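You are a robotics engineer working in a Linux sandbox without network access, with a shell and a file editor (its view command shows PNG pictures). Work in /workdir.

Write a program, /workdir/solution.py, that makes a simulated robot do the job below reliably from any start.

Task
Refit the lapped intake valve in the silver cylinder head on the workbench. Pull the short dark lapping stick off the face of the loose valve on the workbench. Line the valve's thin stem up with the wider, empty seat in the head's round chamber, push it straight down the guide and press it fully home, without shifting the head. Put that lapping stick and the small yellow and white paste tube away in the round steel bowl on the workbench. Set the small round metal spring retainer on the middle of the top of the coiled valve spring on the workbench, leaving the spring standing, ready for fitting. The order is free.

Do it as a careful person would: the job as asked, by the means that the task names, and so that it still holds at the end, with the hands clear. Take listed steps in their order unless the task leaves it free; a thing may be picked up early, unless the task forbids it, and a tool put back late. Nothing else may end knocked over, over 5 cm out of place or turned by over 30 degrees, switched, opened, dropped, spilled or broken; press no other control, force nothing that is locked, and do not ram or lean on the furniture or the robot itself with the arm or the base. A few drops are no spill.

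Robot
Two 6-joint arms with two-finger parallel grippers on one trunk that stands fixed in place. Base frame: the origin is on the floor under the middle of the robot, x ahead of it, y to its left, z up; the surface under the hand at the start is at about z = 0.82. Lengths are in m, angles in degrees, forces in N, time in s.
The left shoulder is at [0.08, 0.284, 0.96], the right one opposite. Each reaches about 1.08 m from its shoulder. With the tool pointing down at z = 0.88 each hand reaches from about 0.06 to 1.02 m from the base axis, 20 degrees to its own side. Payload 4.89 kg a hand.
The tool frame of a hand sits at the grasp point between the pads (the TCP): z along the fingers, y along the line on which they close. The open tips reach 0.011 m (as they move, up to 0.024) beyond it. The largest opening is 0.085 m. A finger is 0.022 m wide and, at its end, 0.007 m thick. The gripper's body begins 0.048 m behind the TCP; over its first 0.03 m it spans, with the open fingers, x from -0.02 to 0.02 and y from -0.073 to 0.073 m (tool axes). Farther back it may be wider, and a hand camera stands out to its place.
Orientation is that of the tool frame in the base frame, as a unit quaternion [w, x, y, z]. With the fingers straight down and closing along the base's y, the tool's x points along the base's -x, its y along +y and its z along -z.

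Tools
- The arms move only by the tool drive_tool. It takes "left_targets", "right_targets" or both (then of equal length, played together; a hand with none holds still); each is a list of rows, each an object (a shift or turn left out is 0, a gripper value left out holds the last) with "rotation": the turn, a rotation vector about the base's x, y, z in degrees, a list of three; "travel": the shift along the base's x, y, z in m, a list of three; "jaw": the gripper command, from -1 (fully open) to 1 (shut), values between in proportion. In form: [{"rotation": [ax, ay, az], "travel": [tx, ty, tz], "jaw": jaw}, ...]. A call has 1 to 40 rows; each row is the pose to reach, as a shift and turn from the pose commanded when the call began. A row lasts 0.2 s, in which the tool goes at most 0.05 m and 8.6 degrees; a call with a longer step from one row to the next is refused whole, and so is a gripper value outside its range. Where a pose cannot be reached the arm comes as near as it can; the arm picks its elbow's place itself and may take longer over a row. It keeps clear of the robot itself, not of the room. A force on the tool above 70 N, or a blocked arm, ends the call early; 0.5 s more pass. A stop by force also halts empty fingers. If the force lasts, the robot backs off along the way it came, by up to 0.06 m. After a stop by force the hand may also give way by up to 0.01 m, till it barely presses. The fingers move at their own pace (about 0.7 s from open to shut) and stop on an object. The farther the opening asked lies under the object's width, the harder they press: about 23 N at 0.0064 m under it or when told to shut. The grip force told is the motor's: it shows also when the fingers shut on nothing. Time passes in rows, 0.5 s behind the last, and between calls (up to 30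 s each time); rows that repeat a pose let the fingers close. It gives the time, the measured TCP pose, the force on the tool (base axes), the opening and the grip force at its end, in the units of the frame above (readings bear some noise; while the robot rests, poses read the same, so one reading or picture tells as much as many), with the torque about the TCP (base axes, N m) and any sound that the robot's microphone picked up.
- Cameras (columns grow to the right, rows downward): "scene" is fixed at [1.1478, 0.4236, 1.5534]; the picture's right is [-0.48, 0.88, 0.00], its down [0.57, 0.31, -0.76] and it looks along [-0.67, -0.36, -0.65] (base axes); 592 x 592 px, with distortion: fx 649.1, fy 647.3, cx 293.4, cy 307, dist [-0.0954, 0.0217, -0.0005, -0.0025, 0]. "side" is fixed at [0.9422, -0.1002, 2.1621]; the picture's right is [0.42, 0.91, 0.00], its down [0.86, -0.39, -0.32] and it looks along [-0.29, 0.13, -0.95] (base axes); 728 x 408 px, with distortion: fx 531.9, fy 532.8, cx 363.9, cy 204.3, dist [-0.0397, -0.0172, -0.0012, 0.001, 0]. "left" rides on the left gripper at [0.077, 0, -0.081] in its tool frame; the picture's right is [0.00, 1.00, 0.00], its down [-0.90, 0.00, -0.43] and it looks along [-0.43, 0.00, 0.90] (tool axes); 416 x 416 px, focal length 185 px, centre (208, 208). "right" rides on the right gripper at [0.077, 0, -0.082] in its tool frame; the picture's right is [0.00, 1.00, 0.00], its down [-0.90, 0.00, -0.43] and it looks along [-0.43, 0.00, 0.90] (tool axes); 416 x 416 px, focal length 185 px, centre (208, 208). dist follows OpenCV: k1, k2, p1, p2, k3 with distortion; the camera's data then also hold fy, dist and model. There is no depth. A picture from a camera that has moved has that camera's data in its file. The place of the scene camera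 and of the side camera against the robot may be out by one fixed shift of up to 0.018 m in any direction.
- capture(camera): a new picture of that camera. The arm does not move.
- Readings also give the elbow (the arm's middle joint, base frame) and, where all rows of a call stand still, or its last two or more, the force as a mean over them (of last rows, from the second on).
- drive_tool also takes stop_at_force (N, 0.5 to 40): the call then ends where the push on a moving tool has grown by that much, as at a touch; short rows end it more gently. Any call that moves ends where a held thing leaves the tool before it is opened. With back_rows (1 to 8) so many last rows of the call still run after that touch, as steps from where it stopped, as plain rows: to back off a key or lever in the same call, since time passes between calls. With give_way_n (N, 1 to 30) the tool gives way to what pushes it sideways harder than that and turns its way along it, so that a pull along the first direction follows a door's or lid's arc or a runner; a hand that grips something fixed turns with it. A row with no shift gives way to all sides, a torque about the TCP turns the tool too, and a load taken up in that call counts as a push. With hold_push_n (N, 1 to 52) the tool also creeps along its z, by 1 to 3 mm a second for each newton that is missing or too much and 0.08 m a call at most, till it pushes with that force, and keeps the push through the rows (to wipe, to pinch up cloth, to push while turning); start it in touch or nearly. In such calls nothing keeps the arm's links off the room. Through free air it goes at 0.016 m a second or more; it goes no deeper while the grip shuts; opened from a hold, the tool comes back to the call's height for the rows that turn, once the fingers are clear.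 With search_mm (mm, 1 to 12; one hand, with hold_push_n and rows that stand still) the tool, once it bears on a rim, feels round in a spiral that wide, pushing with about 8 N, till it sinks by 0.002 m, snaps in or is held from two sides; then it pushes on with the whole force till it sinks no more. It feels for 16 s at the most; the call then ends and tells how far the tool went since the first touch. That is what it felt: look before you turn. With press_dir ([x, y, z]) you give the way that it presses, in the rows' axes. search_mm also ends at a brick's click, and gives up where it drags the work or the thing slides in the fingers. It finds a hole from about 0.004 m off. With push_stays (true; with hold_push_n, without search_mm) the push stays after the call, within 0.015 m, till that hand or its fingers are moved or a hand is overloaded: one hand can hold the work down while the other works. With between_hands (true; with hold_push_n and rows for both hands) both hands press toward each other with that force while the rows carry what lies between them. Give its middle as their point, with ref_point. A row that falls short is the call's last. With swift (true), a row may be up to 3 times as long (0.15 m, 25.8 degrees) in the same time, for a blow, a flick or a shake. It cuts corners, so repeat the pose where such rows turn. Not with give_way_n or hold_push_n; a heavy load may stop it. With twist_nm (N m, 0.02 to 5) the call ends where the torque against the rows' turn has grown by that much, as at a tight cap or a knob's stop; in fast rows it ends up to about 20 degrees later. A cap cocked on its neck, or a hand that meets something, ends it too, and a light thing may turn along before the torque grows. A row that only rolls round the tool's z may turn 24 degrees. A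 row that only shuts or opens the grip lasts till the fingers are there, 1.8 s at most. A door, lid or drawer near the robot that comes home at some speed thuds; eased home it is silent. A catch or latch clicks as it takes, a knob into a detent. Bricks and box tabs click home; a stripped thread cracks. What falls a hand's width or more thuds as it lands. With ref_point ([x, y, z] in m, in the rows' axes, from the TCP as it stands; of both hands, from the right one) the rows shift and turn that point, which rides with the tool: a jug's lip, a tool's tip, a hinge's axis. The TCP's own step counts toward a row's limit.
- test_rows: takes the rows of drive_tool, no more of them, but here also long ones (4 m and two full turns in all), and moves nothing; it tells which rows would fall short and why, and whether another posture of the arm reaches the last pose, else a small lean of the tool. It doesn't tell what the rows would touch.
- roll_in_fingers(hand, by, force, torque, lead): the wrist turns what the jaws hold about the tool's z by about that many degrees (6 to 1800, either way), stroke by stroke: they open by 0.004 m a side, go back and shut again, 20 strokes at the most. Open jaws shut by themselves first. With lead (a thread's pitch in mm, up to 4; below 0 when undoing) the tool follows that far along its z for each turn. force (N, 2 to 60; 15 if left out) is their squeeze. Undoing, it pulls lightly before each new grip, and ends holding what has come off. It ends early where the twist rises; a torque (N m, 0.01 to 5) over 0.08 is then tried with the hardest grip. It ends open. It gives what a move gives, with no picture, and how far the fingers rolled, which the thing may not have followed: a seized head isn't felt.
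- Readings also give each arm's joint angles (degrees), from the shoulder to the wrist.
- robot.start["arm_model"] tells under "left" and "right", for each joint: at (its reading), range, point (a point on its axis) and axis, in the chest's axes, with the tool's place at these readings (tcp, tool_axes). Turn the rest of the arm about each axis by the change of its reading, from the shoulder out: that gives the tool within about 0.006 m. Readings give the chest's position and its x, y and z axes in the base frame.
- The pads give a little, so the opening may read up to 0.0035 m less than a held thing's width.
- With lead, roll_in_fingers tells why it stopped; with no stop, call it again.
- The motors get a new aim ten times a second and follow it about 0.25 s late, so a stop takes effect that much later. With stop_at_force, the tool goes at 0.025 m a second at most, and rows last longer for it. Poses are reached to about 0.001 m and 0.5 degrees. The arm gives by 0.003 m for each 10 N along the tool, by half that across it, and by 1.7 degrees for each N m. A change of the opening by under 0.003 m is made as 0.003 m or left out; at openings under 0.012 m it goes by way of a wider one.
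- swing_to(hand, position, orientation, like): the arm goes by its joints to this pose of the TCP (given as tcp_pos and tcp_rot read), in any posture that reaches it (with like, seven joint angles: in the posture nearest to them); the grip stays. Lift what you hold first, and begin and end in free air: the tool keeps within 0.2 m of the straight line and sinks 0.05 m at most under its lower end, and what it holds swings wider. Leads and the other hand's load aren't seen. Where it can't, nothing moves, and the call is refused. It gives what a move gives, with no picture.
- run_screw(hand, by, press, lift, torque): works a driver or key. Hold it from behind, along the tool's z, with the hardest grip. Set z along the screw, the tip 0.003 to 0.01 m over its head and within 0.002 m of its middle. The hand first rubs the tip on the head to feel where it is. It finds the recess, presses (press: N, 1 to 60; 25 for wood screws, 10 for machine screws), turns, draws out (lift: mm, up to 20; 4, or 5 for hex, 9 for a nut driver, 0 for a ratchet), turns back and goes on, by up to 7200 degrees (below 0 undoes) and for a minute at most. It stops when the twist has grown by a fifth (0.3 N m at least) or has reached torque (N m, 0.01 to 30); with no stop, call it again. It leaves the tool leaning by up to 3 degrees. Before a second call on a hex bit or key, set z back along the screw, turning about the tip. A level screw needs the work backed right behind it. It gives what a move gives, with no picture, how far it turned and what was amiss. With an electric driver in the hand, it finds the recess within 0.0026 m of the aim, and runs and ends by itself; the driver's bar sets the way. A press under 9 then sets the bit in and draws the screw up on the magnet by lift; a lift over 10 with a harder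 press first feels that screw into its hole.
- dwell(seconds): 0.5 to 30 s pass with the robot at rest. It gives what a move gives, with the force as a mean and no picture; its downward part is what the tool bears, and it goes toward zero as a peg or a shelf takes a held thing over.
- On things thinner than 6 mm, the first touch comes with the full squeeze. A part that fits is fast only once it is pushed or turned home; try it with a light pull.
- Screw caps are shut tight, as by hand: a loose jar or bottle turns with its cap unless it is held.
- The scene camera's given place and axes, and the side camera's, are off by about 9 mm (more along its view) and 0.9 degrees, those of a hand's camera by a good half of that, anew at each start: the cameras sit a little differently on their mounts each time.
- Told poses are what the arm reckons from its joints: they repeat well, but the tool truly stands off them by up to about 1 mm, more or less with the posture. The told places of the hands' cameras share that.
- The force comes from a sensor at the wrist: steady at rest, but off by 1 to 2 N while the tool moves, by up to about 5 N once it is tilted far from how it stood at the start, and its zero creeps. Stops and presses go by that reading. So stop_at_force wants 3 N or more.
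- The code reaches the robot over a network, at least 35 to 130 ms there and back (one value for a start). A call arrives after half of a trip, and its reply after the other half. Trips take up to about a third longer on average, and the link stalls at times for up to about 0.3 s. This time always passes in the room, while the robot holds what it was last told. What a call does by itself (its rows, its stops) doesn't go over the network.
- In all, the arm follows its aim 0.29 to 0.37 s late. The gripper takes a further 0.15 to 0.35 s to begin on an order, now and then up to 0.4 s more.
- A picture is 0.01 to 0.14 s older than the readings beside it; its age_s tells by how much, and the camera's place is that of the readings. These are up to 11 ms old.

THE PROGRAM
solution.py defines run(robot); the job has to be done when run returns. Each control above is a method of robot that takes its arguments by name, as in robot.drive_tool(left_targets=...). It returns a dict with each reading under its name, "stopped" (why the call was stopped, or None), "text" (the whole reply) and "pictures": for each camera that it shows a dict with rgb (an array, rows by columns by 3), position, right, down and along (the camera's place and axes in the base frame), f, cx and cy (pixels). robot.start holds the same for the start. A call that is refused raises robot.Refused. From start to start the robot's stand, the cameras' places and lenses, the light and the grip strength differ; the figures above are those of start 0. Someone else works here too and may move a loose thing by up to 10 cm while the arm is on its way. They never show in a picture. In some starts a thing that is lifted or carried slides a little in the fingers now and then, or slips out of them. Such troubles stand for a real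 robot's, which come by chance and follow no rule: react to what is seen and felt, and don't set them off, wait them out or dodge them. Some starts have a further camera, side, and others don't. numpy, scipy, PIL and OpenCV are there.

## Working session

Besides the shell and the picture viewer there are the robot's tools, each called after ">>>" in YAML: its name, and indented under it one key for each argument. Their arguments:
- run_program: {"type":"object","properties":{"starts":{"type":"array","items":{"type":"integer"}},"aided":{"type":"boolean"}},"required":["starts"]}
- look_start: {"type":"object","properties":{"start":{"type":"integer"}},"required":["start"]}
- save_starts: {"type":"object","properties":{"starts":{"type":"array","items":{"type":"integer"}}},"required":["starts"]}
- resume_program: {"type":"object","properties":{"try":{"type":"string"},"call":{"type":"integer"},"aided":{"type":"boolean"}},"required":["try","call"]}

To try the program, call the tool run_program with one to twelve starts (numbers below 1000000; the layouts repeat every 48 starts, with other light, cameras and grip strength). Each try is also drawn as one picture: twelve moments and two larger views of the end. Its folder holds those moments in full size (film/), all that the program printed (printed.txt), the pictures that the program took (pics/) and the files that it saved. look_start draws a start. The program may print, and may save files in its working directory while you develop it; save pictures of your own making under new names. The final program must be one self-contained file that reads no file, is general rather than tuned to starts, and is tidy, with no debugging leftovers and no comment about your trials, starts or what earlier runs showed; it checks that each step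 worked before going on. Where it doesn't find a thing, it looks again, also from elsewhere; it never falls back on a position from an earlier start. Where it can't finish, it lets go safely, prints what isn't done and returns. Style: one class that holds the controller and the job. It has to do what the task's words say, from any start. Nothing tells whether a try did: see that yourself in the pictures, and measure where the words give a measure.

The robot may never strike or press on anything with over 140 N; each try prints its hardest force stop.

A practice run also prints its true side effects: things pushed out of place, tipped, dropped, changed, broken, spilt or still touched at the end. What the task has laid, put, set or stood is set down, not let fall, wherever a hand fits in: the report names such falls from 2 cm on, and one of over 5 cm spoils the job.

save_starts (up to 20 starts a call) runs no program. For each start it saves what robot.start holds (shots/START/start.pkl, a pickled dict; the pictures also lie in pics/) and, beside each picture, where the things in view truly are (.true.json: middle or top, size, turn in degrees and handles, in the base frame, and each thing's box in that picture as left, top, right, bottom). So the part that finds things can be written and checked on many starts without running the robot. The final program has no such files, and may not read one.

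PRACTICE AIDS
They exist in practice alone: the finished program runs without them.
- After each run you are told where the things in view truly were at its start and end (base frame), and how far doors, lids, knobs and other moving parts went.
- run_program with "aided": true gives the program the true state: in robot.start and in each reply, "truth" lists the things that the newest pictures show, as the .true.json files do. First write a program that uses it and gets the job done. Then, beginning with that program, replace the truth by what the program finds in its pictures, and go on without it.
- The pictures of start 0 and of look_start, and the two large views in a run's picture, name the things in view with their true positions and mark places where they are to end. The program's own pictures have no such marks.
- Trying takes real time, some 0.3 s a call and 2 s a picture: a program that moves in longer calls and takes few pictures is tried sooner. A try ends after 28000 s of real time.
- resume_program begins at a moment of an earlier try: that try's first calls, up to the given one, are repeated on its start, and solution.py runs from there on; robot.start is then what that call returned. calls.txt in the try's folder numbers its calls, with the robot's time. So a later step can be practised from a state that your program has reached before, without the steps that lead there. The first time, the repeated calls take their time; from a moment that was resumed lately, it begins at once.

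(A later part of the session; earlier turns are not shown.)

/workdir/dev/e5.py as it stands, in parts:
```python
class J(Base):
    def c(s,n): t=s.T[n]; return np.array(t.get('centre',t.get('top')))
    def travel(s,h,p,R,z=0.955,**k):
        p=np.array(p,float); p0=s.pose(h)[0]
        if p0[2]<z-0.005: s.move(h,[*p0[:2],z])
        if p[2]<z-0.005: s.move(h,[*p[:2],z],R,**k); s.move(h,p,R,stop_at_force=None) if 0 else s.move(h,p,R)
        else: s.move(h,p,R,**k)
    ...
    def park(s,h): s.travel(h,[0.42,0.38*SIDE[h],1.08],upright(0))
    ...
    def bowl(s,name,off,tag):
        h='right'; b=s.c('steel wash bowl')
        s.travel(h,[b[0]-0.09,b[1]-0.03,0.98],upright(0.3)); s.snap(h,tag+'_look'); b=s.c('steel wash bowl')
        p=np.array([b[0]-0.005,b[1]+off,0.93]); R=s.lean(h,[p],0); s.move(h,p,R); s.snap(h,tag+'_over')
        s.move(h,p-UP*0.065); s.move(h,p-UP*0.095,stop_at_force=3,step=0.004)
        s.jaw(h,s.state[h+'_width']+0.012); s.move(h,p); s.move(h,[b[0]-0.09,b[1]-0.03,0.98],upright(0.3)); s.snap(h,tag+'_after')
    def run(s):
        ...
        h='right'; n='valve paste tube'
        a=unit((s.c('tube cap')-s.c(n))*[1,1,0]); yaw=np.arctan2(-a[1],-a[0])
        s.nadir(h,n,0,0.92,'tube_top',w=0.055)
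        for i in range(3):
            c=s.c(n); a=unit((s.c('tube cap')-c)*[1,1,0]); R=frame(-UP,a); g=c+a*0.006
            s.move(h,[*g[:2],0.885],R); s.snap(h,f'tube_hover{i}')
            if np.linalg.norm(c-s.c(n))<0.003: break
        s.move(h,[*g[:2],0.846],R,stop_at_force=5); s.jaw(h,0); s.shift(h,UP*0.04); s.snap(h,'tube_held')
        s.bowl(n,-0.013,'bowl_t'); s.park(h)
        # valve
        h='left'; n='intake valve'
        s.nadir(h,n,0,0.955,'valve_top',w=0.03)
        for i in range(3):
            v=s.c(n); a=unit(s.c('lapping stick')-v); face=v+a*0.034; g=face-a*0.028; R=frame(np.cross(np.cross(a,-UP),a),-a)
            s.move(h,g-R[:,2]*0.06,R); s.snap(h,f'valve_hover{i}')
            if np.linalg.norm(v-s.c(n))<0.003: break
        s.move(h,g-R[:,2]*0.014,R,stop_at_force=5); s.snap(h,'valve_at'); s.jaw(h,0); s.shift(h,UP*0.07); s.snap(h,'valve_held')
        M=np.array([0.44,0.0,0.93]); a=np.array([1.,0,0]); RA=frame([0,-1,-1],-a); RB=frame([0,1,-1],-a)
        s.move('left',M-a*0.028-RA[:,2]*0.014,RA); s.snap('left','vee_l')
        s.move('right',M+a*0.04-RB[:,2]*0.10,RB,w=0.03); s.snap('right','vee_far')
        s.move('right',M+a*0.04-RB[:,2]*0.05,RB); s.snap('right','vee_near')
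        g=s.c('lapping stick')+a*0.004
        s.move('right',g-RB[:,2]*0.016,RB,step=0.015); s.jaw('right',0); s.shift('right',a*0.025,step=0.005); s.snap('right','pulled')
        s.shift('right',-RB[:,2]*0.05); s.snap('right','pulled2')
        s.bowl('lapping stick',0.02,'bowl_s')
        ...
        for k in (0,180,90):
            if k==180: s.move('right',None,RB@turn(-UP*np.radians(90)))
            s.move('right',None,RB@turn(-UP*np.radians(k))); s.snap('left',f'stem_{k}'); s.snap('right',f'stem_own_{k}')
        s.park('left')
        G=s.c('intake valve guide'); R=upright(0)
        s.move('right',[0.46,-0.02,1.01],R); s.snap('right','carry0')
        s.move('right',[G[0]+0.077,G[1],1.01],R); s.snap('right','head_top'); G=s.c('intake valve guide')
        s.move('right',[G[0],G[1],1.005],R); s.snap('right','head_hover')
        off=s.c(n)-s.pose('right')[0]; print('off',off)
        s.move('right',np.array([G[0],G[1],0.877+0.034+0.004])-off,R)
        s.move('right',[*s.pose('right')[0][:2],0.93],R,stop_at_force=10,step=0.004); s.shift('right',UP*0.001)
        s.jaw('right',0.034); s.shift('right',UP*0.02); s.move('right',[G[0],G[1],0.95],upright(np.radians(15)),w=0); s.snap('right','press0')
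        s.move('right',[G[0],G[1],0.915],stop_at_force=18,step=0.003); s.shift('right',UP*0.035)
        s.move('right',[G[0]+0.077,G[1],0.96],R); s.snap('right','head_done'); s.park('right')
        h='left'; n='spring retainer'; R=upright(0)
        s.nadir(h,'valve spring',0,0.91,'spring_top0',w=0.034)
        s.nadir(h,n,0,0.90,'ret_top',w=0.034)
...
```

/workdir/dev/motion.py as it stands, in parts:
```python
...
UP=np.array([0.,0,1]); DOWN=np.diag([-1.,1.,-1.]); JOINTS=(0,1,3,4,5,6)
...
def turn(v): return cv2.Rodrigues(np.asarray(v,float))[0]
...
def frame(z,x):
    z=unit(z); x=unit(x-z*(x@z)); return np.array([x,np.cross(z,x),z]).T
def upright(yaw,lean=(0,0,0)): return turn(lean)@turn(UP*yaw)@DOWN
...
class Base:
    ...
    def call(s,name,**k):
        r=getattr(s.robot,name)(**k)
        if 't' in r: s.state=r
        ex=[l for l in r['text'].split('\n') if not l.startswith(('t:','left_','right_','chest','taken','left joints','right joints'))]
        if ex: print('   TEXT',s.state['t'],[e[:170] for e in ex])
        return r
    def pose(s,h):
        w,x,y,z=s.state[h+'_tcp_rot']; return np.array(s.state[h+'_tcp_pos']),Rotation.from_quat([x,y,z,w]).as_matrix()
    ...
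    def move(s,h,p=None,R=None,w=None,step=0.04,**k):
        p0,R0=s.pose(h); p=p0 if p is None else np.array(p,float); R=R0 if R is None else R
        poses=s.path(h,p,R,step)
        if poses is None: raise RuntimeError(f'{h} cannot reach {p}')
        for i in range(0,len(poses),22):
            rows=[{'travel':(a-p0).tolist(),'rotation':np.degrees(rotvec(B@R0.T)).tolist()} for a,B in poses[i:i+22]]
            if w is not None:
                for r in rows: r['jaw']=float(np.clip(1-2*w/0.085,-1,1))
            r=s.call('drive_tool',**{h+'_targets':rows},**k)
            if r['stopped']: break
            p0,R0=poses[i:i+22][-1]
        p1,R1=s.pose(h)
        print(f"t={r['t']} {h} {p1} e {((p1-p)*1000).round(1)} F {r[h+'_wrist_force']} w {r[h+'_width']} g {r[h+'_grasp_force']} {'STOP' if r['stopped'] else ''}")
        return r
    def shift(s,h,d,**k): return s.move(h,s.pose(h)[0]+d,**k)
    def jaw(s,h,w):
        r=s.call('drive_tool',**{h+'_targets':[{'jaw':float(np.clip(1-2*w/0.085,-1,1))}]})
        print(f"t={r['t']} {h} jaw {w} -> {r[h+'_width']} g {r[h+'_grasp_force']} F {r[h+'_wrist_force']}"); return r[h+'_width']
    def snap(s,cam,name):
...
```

View /workdir/pics/a.png

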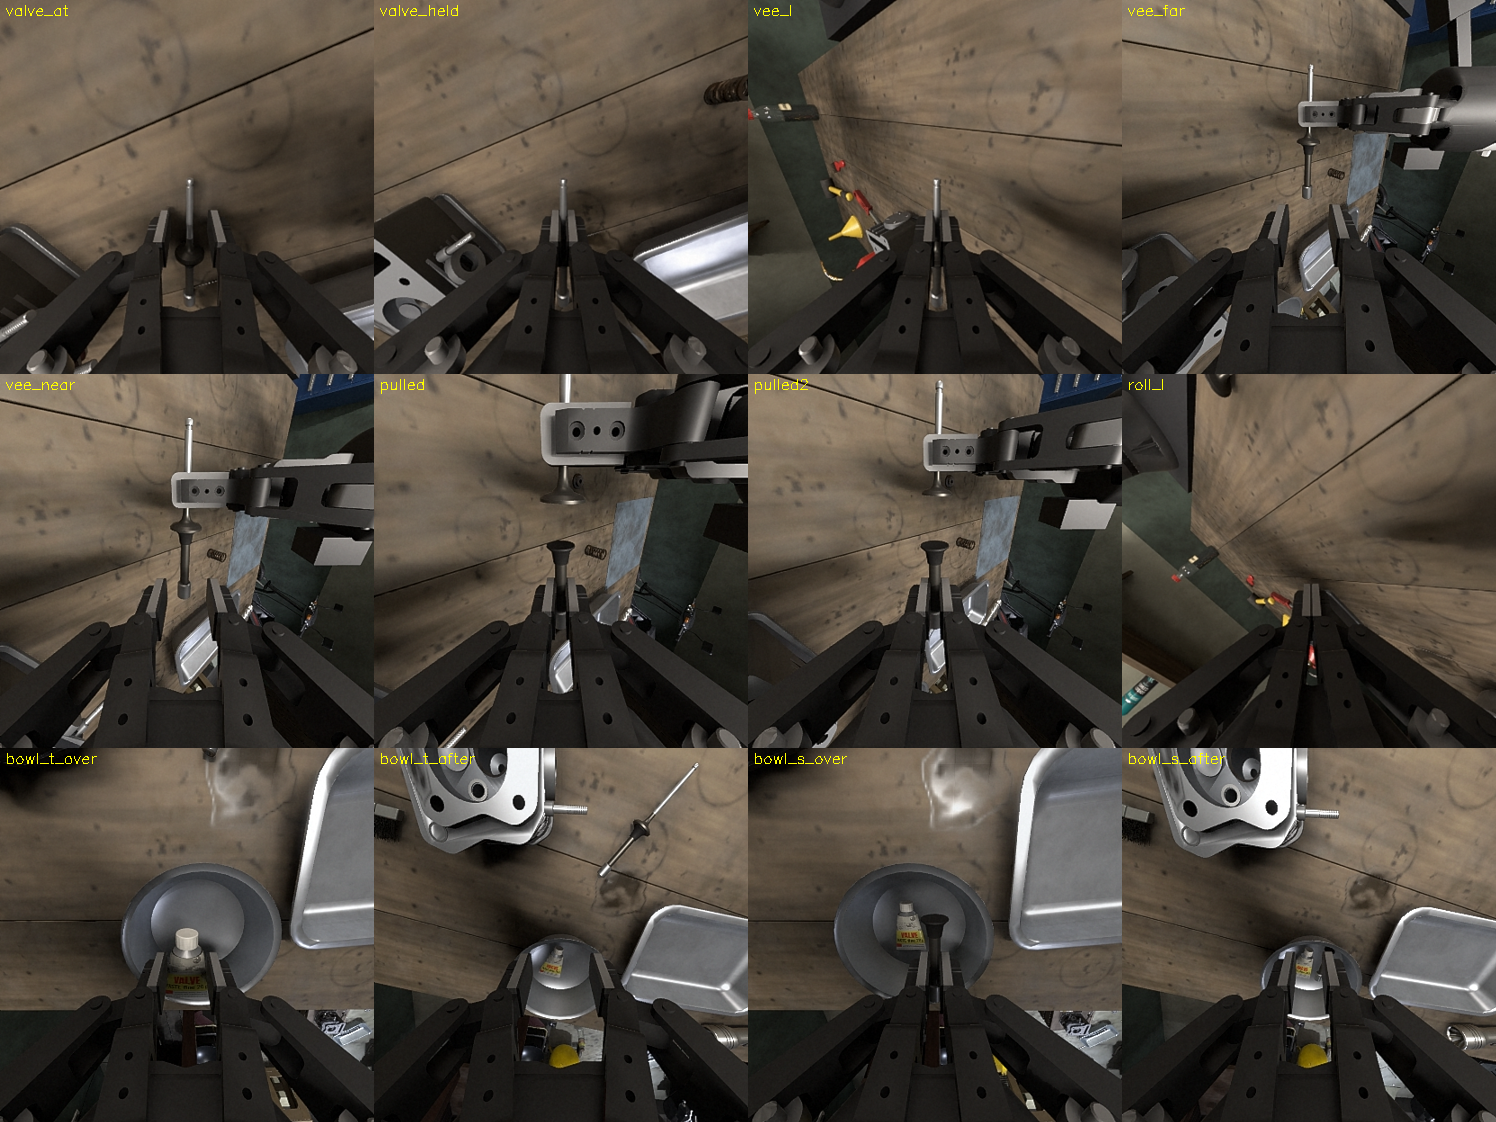

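```bash
cd /workdir; python3 - <<'E'
s=open('dev/e5.py').read()
a=s.index("        s.move(h,g-R[:,2]*0.014,R,stop_at_force=5); s.snap(h,'valve_at')"); b=s.index("        off=s.c(n)-s.pose('right')[0]")
s=s[:a]+'''        s.move(h,g-R[:,2]*0.014,R,stop_at_force=5); s.snap(h,'valve_at'); s.jaw(h,0); s.shift(h,UP*0.016); s.snap(h,'valve_held')
        M=np.array([0.47,s.c('cylinder head')[1]+0.16,0.853]); ya=np.radians(-25); a=np.array([np.cos(ya),np.sin(ya),0]); l=np.cross(UP,a); RA=frame(-l-UP,-a); RB=frame(l-UP,-a)
        s.move('left',M-a*0.028-RA[:,2]*0.014,RA); s.snap('left','vee_l')
        s.move('right',M+a*0.04-RB[:,2]*0.16,RB,w=0.025)
        s.move('right',M+a*0.04-RB[:,2]*0.10,RB); s.snap('right','vee_far')
        s.move('right',M+a*0.04-RB[:,2]*0.05,RB); s.snap('right','vee_near')
        g=s.c('lapping stick')+a*0.004
        s.move('right',g-RB[:,2]*0.016,RB,step=0.015); s.jaw('right',0); s.shift('right',a*0.025,step=0.005); s.snap('right','pulled')
        s.move('right',M+a*0.09+UP*0.03,upright(0)); s.snap('right','pulled2')
        s.bowl('lapping stick',0.018,'bowl_s')
        s.move('right',[0.5,-0.12,1.03],upright(0))
        M=M+UP*0.025; a=-RB[:,2]; RA=frame(RA[:,2],-a); RB=frame(-a,-RA[:,2])
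        s.move('left',M-a*0.028-RA[:,2]*0.014,RA); s.snap('left','roll_l')
        s.move('right',M+a*0.12,RB,w=0.04)
        s.move('right',M+a*0.06,RB@turn(-UP*np.radians(60))); s.snap('right','face_side')
        s.move('right',M+a*0.06,RB); s.snap('right','face_on')
        face=s.c(n)+a*0.034
        s.move('right',face+a*0.0175,RB,step=0.015); s.jaw('right',0); s.jaw('left',0.03); s.shift('left',-RA[:,2]*0.04)
        for k in (0,-60,90):
            s.move('right',None,RB@turn(-UP*np.radians(k))); s.snap('left',f'stem_{k}'); s.snap('right',f'stem_own_{k}')
        s.shift('left',-RA[:,2]*0.05); s.park('left')
        G=s.c('intake valve guide'); R=upright(0)
        s.move('right',[G[0]-0.07,G[1]+0.12,0.925],R); s.snap('right','carry0'); s.shift('right',UP*0.085)
        s.move('right',[G[0]+0.077,G[1],1.01],R); s.snap('right','head_top'); G=s.c('intake valve guide')
        s.move('right',[G[0],G[1],1.005],R); s.snap('right','head_hover')
'''+s[b:]
s=s.replace("s.bowl(n,-0.013,'bowl_t')","s.bowl(n,-0.006,'bowl_t')").replace("_width']+0.012","_width']+0.008")
s=s.replace("s.travel(h,[b[0]-0.09,b[1]-0.03,0.98],upright(0.3))","s.travel(h,[b[0]-0.03,b[1]-0.02,0.955],upright(0.3,[0.05,-0.1,0]))").replace("s.move(h,[b[0]-0.09,b[1]-0.03,0.98],upright(0.3)); s.snap(h,tag+'_after')","s.move(h,[b[0]-0.01,b[1],0.975],upright(0.3,[0.1,-0.2,0])); s.snap(h,tag+'_after')")
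open('dev/e5.py','w').write(s)
s=open('dev/motion.py').read()
s=s.replace("        p1,R1=s.pose(h)\n","        p1,R1=s.pose(h)\n        if r['stopped'] and 'left the tool' in r['stopped']:\n            s.call('dwell',seconds=3); s.snap('side','lost'); raise RuntimeError('LOST')\n")
open('dev/motion.py','w').write(s)
E
cat dev/motion.py dev/e5.py > solution.py
```

```text
(no output)
```

>>> run_program:
  starts: [2,11]
  aided: true

```text
start 2: the program ran to its end; ended at 211 s after 158 calls; force stops 0; side effects: none; picture: runs/009_start2/film.png
truly, at the start (base frame, m): intake valve middle [0.585, 0.05, 0.835], turned -136.0 degrees; intake valve guide top [0.624, -0.108, 0.834], turned 15.0 degrees; lapping stick middle [0.648, 0.026, 0.829], turned -136.0 degrees; steel wash bowl middle [0.83, 0.01, 0.85], turned -90.0 degrees; valve paste tube middle [0.529, -0.27, 0.829], turned 10.0 degrees; spring retainer middle [0.43, 0.19, 0.823], turned -90.0 degrees; valve spring middle [0.55, 0.23, 0.838], turned -90.0 degrees; exhaust valve middle [0.63, -0.133, 0.867], turned 15.0 degrees; cylinder head middle [0.615, -0.119, 0.865], turned 15.0 degrees; tube cap middle [0.499, -0.27, 0.83], turned 10.0 degrees; steel valve tray middle [0.75, 0.21, 0.842], turned -84.0 degrees; cotton rag middle [0.578, 0.426, 0.821], its own corners [[0.47, 0.532, 0.822], [0.471, 0.317, 0.822], [0.689, 0.318, 0.821], [0.685, 0.538, 0.822]], 98% lying open; wire brush middle [0.658, -0.359, 0.828], turned -110.0 degrees
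truly, at the end (base frame, m): intake valve middle [0.624, -0.108, 0.867], turned -11.0 degrees; intake valve guide top [0.624, -0.108, 0.834], turned 15.0 degrees; lapping stick middle [0.822, 0.025, 0.831], turned -88.0 degrees; steel wash bowl middle [0.83, 0.01, 0.85], turned -90.0 degrees; valve paste tube middle [0.833, -0.004, 0.833], turned 13.0 degrees; spring retainer middle [0.55, 0.229, 0.859], turned -90.0 degrees; valve spring middle [0.55, 0.23, 0.838], turned -90.0 degrees; cotton rag middle [0.578, 0.426, 0.821], its own corners [[0.47, 0.532, 0.822], [0.471, 0.317, 0.822], [0.689, 0.318, 0.821], [0.685, 0.538, 0.822]], 98% lying open; wire brush middle [0.658, -0.359, 0.828], turned -110.0 degrees; exhaust valve middle [0.63, -0.133, 0.867], turned 15.0 degrees; bottle cap middle [0.35, -0.75, 1.019], turned -90.0 degrees; cylinder head middle [0.615, -0.119, 0.865], turned 15.0 degrees; paint brush middle [0.55, -0.63, 0.827], turned -70.0 degrees; labelled petrol bottle middle [0.35, -0.75, 0.921], turned -90.0 degrees; steel valve tray middle [0.75, 0.21, 0.842], turned -84.0 degrees
truly, parts that move: left workbench drawer slides from 0 (shut) to 320 (open) mm: 0 at the start, 0 to 0 on the way, 0 at the end
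9 g 0.0 
   snap spring_top0
t=184.9 left [0.6264 0.2306 0.9559] e [0.2 0.2 0.9] F [0.0, -0.1, 0.2] w 0.0339 g 0.1 
t=186.4 left [0.5069 0.1899 0.9543] e [-0.1 -0.1 -0.7] F [-0.2, 0.7, 0.3] w 0.0339 g 0.0 
t=187.6 left [0.5074 0.1897 0.9005] e [ 0.4 -0.3  0.5] F [-0.3, 0.3, 0.5] w 0.0339 g 0.2 
   snap ret_top
t=188.9 left [0.4298 0.1905 0.8742] e [-0.2  0.5 -0.8] F [0.6, 0.2, 0.3] w 0.0339 g 0.0 
   snap ret_hover0
t=189.9 left [0.4298 0.1896 0.8501] e [-0.2 -0.4  0.1] F [0.3, 0.2, 0.4] w 0.0339 g 0.2 
   TEXT 192.8 ["stopped in row 11 (left hand): the force on the tool changed by as much as was asked; the commanded pose now lies on the row's line, as far along as the tool got"]
t=192.8 left [0.4303 0.1896 0.8428] e [ 0.3 -0.4  2.8] F [0.2, 0.5, 0.9] w 0.0339 g 0.4 STOP
t=193.7 left [0.4301 0.1897 0.8439] e [-0.2  0.1  0.1] F [0.0, 0.5, 0.4] w 0.0339 g 0.1 
t=195.0 left jaw 0 -> 0.0192 g 33.6 F [0.0, 0.8, 0.7]
t=196.2 left [0.4297 0.1899 0.9041] e [-0.4  0.1  0.2] F [-0.1, 0.4, 0.0] w 0.0192 g 34.1 
   MOVED spring retainer [0.43, 0.19, 0.823] -> [0.43, 0.19, 0.884] -90.0 -90.0 0 0
   snap ret_held
t=198.2 left [0.627  0.2306 0.9048] e [ 0.   0.6 -0.2] F [-0.2, 0.3, 0.2] w 0.0192 g 33.8 
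   MOVED spring retainer [0.43, 0.19, 0.884] -> [0.627, 0.231, 0.884] -90.0 -90.0 0 1
   snap spring_top
t=199.4 left [0.5507 0.2296 0.9048] e [ 0.7 -0.4 -0.2] F [-0.2, 0.6, 0.4] w 0.0192 g 34.1 
   MOVED spring retainer [0.627, 0.231, 0.884] -> [0.551, 0.23, 0.885] -90.0 -90.0 1 1
   snap spring_hover
t=200.4 left [0.5499 0.2305 0.8857] e [-0.1  0.5 -0.3] F [0.1, 0.3, 0.7] w 0.0192 g 33.7 
   TEXT 202.7 ["stopped in row 9 (left hand): the force on the tool changed by as much as was asked; the commanded pose now lies on the row's line, as far along as the tool got"]
t=202.7 left [0.5497 0.2293 0.88  ] e [-0.3 -0.7  4. ] F [-0.5, 0.3, 1.3] w 0.0192 g 33.4 STOP
t=203.6 left [0.5497 0.2295 0.8808] e [ 0.   0.2 -0.2] F [-0.4, 0.0, 0.7] w 0.0192 g 33.7 
t=204.9 left jaw 0.03 -> 0.0303 g 0.0 F [-0.1, 0.0, 0.6]
t=205.8 left [0.5496 0.2293 0.9053] e [-0.1 -0.2 -0.5] F [-0.7, 0.4, -0.1] w 0.0303 g 0.1 
t=207.0 left [0.6272 0.2303 0.9059] e [0.2 0.3 0.9] F [-0.6, 0.6, 0.4] w 0.0303 g 0.1 
   MOVED spring retainer [0.551, 0.23, 0.885] -> [0.55, 0.229, 0.859] -90.0 -90.0 1 0
   snap spring_done
t=208.2 left [0.6269 0.2304 0.9544] e [-0.3  0.1 -0.6] F [-0.7, 0.1, 0.2] w 0.0303 g 0.0 
t=210.5 left [0.42   0.3796 1.0795] e [ 0.  -0.4 -0.5] F [-0.2, 0.0, 0.6] w 0.0303 g 0.0 
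   snap end

start 11: the program ran to its end; ended at 193 s after 147 calls; force stops 0; side effects: none; picture: runs/009_start11/film.png
truly, at the start (base frame, m): intake valve middle [0.585, 0.05, 0.835], turned -136.0 degrees; lapping stick middle [0.648, 0.026, 0.829], turned -136.0 degrees; steel wash bowl middle [0.83, 0.01, 0.85], turned -90.0 degrees; valve paste tube middle [0.529, -0.27, 0.829], turned 10.0 degrees; spring retainer middle [0.43, 0.19, 0.823], turned -90.0 degrees; valve spring middle [0.55, 0.23, 0.838], turned -90.0 degrees; exhaust valve middle [0.63, -0.133, 0.867], turned 15.0 degrees; cylinder head middle [0.615, -0.119, 0.865], turned 15.0 degrees; tube cap middle [0.499, -0.27, 0.83], turned 10.0 degrees; steel valve tray middle [0.75, 0.21, 0.842], turned -84.0 degrees; wire brush middle [0.658, -0.359, 0.828], turned -110.0 degrees; cotton rag middle [0.578, 0.426, 0.821], its own corners [[0.47, 0.532, 0.822], [0.471, 0.317, 0.822], [0.689, 0.318, 0.821], [0.685, 0.538, 0.822]], 98% lying open
truly, at the end (base frame, m): intake valve middle [0.624, -0.108, 0.867], turned -11.0 degrees; lapping stick middle [0.823, 0.027, 0.832], turned -85.0 degrees; steel wash bowl middle [0.83, 0.01, 0.85], turned -90.0 degrees; valve paste tube middle [0.833, 0.0, 0.833], turned 12.0 degrees; spring retainer middle [0.628, 0.271, 0.823], turned -89.0 degrees; valve spring middle [0.55, 0.23, 0.838], turned -90.0 degrees; steel valve tray middle [0.75, 0.21, 0.842], turned -84.0 degrees; cotton rag middle [0.578, 0.426, 0.821], its own corners [[0.47, 0.532, 0.822], [0.471, 0.317, 0.822], [0.689, 0.318, 0.821], [0.685, 0.538, 0.822]], 98% lying open; tube cap middle [0.803, -0.001, 0.834], turned 12.0 degrees; torch middle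 [0.88, 0.42, 0.842], turned -75.0 degrees; wire brush middle [0.658, -0.359, 0.828], turned -110.0 degrees; left workbench drawer middle [0.397, 0.117, 0.67], slid to 0.0 (shut 0.0, open 0.32); cylinder head middle [0.615, -0.119, 0.865], turned 15.0 degrees; exhaust valve middle [0.63, -0.133, 0.867], turned 15.0 degrees; bottle cap middle [0.35, -0.75, 1.019], turned -90.0 degrees; paint brush middle [0.55, -0.63, 0.827], turned -70.0 degrees
truly, parts that move: left workbench drawer slides from 0 (shut) to 320 (open) mm: 0 at the start, 0 to 0 on the way, 0 at the end; right workbench drawer slides from 0 (shut) to 320 (open) mm: 0 at the start, 0 to 0 on the way, 0 at the end
e row's line, as far along as the tool got"]
t=167.1 right [ 0.6245 -0.1079  0.9254] e [ 0.5  0.1 10.4] F [0.1, 0.2, 1.4] w 0.0 g 15.4 STOP
t=168.0 right [ 0.6239 -0.1077  0.9598] e [-0.6  0.2 -0.6] F [-0.8, -0.3, -0.2] w 0.0 g 15.3 
t=169.2 right [ 0.7009 -0.1079  0.9595] e [-0.1  0.1 -0.5] F [-0.2, 0.0, 0.2] w 0.0 g 15.6 
   snap head_done
t=172.3 right [ 0.4198 -0.3798  1.0802] e [-0.2  0.2  0.2] F [-0.2, 0.6, -0.4] w 0.0 g 15.4 
t=174.6 left [0.6274 0.2297 0.955 ] e [ 0.4 -0.3  0. ] F [-0.6, 0.5, 0.1] w 0.034 g 0.0 
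t=175.6 left [0.6263 0.2304 0.9097] e [-0.7  0.4 -0.3] F [-0.1, 0.1, 0.3] w 0.034 g 0.0 
   snap spring_top0
t=176.7 left [0.626  0.2301 0.9556] e [-0.3 -0.3  0.6] F [-0.4, -0.3, -0.2] w 0.034 g 0.0 
t=178.2 left [0.5073 0.1906 0.954 ] e [ 0.3  0.6 -1. ] F [-0.1, -0.5, -0.3] w 0.034 g 0.0 
t=179.2 left [0.5069 0.1896 0.9011] e [-0.1 -0.4  1.1] F [0.2, -0.2, 0.4] w 0.034 g 0.1 
   snap ret_top
t=180.5 left [0.4302 0.1902 0.8743] e [ 0.2  0.2 -0.7] F [0.8, -0.4, 0.0] w 0.034 g 0.2 
   snap ret_hover0
t=181.4 left [0.4296 0.1895 0.8499] e [-0.4 -0.5 -0.1] F [-0.5, -0.3, -0.2] w 0.034 g 0.1 
   TEXT 183.9 ["stopped in row 10 (left hand): the force on the tool changed by as much as was asked; the commanded pose now lies on the row's line, as far along as the tool got"]
t=183.9 left [0.4306 0.1902 0.8433] e [0.6 0.2 3.3] F [0.1, -0.2, 0.7] w 0.034 g 0.1 STOP
t=184.8 left [0.4306 0.1902 0.8443] e [0. 0. 0.] F [-0.2, -0.2, 0.4] w 0.034 g 0.0 
t=186.0 left jaw 0 -> 0.0191 g 21.3 F [-0.5, -0.3, 0.6]
t=187.1 left [0.4309 0.1904 0.9042] e [ 0.3  0.2 -0.2] F [-0.1, -0.3, -0.9] w 0.0191 g 20.4 
   MOVED spring retainer [0.43, 0.19, 0.823] -> [0.43, 0.19, 0.884] -90.0 -90.0 0 0
   snap ret_held
   TEXT 189.0 ['stopped in row 6 (left hand): the held thing left the tool; the commanded pose is now the measured one']
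   MOVED spring retainer [0.43, 0.19, 0.884] -> [0.628, 0.271, 0.823] -90.0 -89.0 0 0
   snap lost
Traceback (most recent call last):
  File "solution.py", line 173, in run
    try: J(robot).run()
         ~~~~~~~~~~~~^^
  File "solution.py", line 168, in run
    c=s.c('valve spring'); s.move(h,[c[0]+0.077,c[1],0.905],R); s.snap(h,'spring_top'); c=s.c('valve spring')
                           ~~~~~~^^^^^^^^^^^^^^^^^^^^^^^^^^^^^
  File "solution.py", line 66, in move
    s.call('dwell',seconds=3); s.snap('side','lost'); raise RuntimeError('LOST')
                                                      ^^^^^^^^^^^^^^^^^^^^^^^^^^
RuntimeError: LOST
```

```bash
cd /workdir; ls runs; for d in runs/009* runs/010*; do echo == $d; grep -E 'TEXT|Error|off ' $d/printed.txt | cut -c1-150; done
```

```text
004_start0
005_start0
006_start0
007_start0
008_start1
009_start11
009_start2
== runs/009_start11
   TEXT 64.7 ["stopped in row 6 (right hand): the force on the tool changed by as much as was asked; the commanded pose now lies on the row's line, as
   TEXT 92.7 ['heard: pop']
   TEXT 102.1 ["stopped in row 5 (right hand): the force on the tool changed by as much as was asked; the commanded pose now lies on the row's line, a
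off [ 0.0012  0.0001 -0.0521]
   TEXT 159.5 ["stopped in row 4 (right hand): the force on the tool changed by as much as was asked; the commanded pose now lies on the row's line, a
   TEXT 167.1 ["stopped in row 12 (right hand): the force on the tool changed by as much as was asked; the commanded pose now lies on the row's line, 
   TEXT 183.9 ["stopped in row 10 (left hand): the force on the tool changed by as much as was asked; the commanded pose now lies on the row's line, a
   TEXT 189.0 ['stopped in row 6 (left hand): the held thing left the tool; the commanded pose is now the measured one']
    s.call('dwell',seconds=3); s.snap('side','lost'); raise RuntimeError('LOST')
RuntimeError: LOST
== runs/009_start2
   TEXT 66.5 ["stopped in row 6 (right hand): the force on the tool changed by as much as was asked; the commanded pose now lies on the row's line, as
   TEXT 96.0 ['heard: pop']
   TEXT 106.1 ["stopped in row 6 (right hand): the force on the tool changed by as much as was asked; the commanded pose now lies on the row's line, a
off [-0.0006 -0.0003 -0.053 ]
   TEXT 166.9 ["stopped in row 10 (right hand): the force on the tool changed by as much as was asked; the commanded pose now lies on the row's line, 
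   TEXT 174.8 ["stopped in row 12 (right hand): the force on the tool changed by as much as was asked; the commanded pose now lies on the row's line, 
   TEXT 192.8 ["stopped in row 11 (left hand): the force on the tool changed by as much as was asked; the commanded pose now lies on the row's line, a
   TEXT 202.7 ["stopped in row 9 (left hand): the force on the tool changed by as much as was asked; the commanded pose now lies on the row's line, as
== runs/010*grep: runs/010*/printed.txt: No such file or directory
```

```bash
cd /workdir && ls && ls dev runs && cat dev/motion.py
```

```text
dev
pics
runs
shots
solution.py
start0
summ.py
dev:
base.py
e1.py
e2.py
e3.py
e4.py
e5.py
mont.py
motion.py
t1.py
vis.py

runs:
004_start0
005_start0
006_start0
007_start0
008_start1
009_start11
009_start2
import numpy as np, cv2, pickle
from scipy.spatial.transform import Rotation
UP=np.array([0.,0,1]); DOWN=np.diag([-1.,1.,-1.]); JOINTS=(0,1,3,4,5,6)
SIDE={'left':1,'right':-1}
def unit(v): v=np.asarray(v,float); return v/np.linalg.norm(v)
def turn(v): return cv2.Rodrigues(np.asarray(v,float))[0]
def rotvec(R): return Rotation.from_matrix(R).as_rotvec()
def frame(z,x):
    z=unit(z); x=unit(x-z*(x@z)); return np.array([x,np.cross(z,x),z]).T
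def upright(yaw,lean=(0,0,0)): return turn(lean)@turn(UP*yaw)@DOWN
def lean_and_yaw(R):
    ax=np.cross(-UP,R[:,2]); s=np.linalg.norm(ax)
    lean=ax/max(s,1e-9)*np.arctan2(s,-R[2,2]); F=turn(-lean)@R@DOWN
    return lean,np.arctan2(F[1,0],F[0,0])
def reach(w): return 0.024-0.057+np.sqrt(0.057**2-(w/2-0.005)**2)
class Base:
    def __init__(s,robot):
        s.robot=robot; s.state=robot.start; s.arms=robot.start['arm_model']; s.chest=np.array(robot.start['chest position'])
        s.T={t['name']:t for t in robot.start.get('truth',[])}; s.n=0
    def call(s,name,**k):
        r=getattr(s.robot,name)(**k)
        if 't' in r: s.state=r
        ex=[l for l in r['text'].split('\n') if not l.startswith(('t:','left_','right_','chest','taken','left joints','right joints'))]
        if ex: print('   TEXT',s.state['t'],[e[:170] for e in ex])
        return r
    def pose(s,h):
        w,x,y,z=s.state[h+'_tcp_rot']; return np.array(s.state[h+'_tcp_pos']),Rotation.from_quat([x,y,z,w]).as_matrix()
    def solve(s,h,p,R,q):
        m=s.arms[h]; q=np.array(q,float)
        for _ in range(12):
            A,o,ax,pt=np.eye(3),s.chest.copy(),[],[]
            for i in JOINTS:
                a,c=np.array(m['axis'][i]),np.array(m['point'][i]); ax.append(A@a); pt.append(A@c+o)
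                T=turn(a*np.radians(q[i]-m['at'][i])); o=o+A@(c-T@c); A=A@T
            tcp=A@m['tcp']+o; e=np.r_[p-tcp,0.3*rotvec(R@np.array(m['tool_axes'])@A.T)]
            if np.linalg.norm(e)<5e-4:
                lim=np.array(m['range'])[list(JOINTS)]+np.array([[3,-3],[3,-3],[14,-3],[3,-3],[3,-3],[2,-2]]); v=q[list(JOINTS)]
                return q if ((v>lim[:,0])&(v<lim[:,1])).all() else None
            J=np.r_[np.cross(ax,tcp-np.array(pt)).T,0.3*np.array(ax).T]
            q[list(JOINTS)]+=np.degrees(np.clip(np.linalg.solve(J.T@J+1e-5*np.eye(6),J.T@e),-.4,.4))
        return None
    def path(s,h,p,R,step=0.04):
        p0,R0=s.pose(h); l0,y0=lean_and_yaw(R0); l1,y1=lean_and_yaw(R)
        d=(y1-y0+np.pi)%(2*np.pi)-np.pi
        for sw in (d,d-np.copysign(2*np.pi,d)):
            n=int(max(np.linalg.norm(p-p0)/step,np.hypot(sw,np.linalg.norm(l1-l0))/np.radians(7)))+1
            poses=[(p0+(p-p0)*t,upright(y0+sw*t,l0+(l1-l0)*t)) for t in np.arange(1,n+1)/n]
            q=s.state[h+'_joint angles']
            for a in poses:
                q=s.solve(h,*a,q)
                if q is None: break
            else: return poses
    def move(s,h,p=None,R=None,w=None,step=0.04,**k):
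        p0,R0=s.pose(h); p=p0 if p is None else np.array(p,float); R=R0 if R is None else R
        poses=s.path(h,p,R,step)
        if poses is None: raise RuntimeError(f'{h} cannot reach {p}')
        for i in range(0,len(poses),22):
            rows=[{'travel':(a-p0).tolist(),'rotation':np.degrees(rotvec(B@R0.T)).tolist()} for a,B in poses[i:i+22]]
            if w is not None:
                for r in rows: r['jaw']=float(np.clip(1-2*w/0.085,-1,1))
            r=s.call('drive_tool',**{h+'_targets':rows},**k)
            if r['stopped']: break
            p0,R0=poses[i:i+22][-1]
        p1,R1=s.pose(h)
        if r['stopped'] and 'left the tool' in r['stopped']:
            s.call('dwell',seconds=3); s.snap('side','lost'); raise RuntimeError('LOST')
        print(f"t={r['t']} {h} {p1} e {((p1-p)*1000).round(1)} F {r[h+'_wrist_force']} w {r[h+'_width']} g {r[h+'_grasp_force']} {'STOP' if r['stopped'] else ''}")
        return r
    def shift(s,h,d,**k): return s.move(h,s.pose(h)[0]+d,**k)
    def jaw(s,h,w):
        r=s.call('drive_tool',**{h+'_targets':[{'jaw':float(np.clip(1-2*w/0.085,-1,1))}]})
        print(f"t={r['t']} {h} jaw {w} -> {r[h+'_width']} g {r[h+'_grasp_force']} F {r[h+'_wrist_force']}"); return r[h+'_width']
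    def snap(s,cam,name):
        r=s.call('capture',camera=cam); pic=dict(r['pictures'][cam])
        pic['state']={k:v for k,v in s.state.items() if k not in('pictures','arm_model','truth')}
        for t in r.get('truth',[]):
            o=s.T.get(t['name'])
            if o and 'centre' in t and np.abs(np.array(o['centre'])-t['centre']).max()>0.0015: print('   MOVED',t['name'],o['centre'],'->',t['centre'],o.get('yaw'),t.get('yaw'),o.get('tilt'),t.get('tilt'))
            s.T[t['name']]=t
        pic['truth']=dict(s.T); pic['seen']=[t['name'] for t in r.get('truth',[])]; pic['cam']=cam
        pickle.dump(pic,open(f'{name}.pkl','wb')); print('   snap',name); return pic
```

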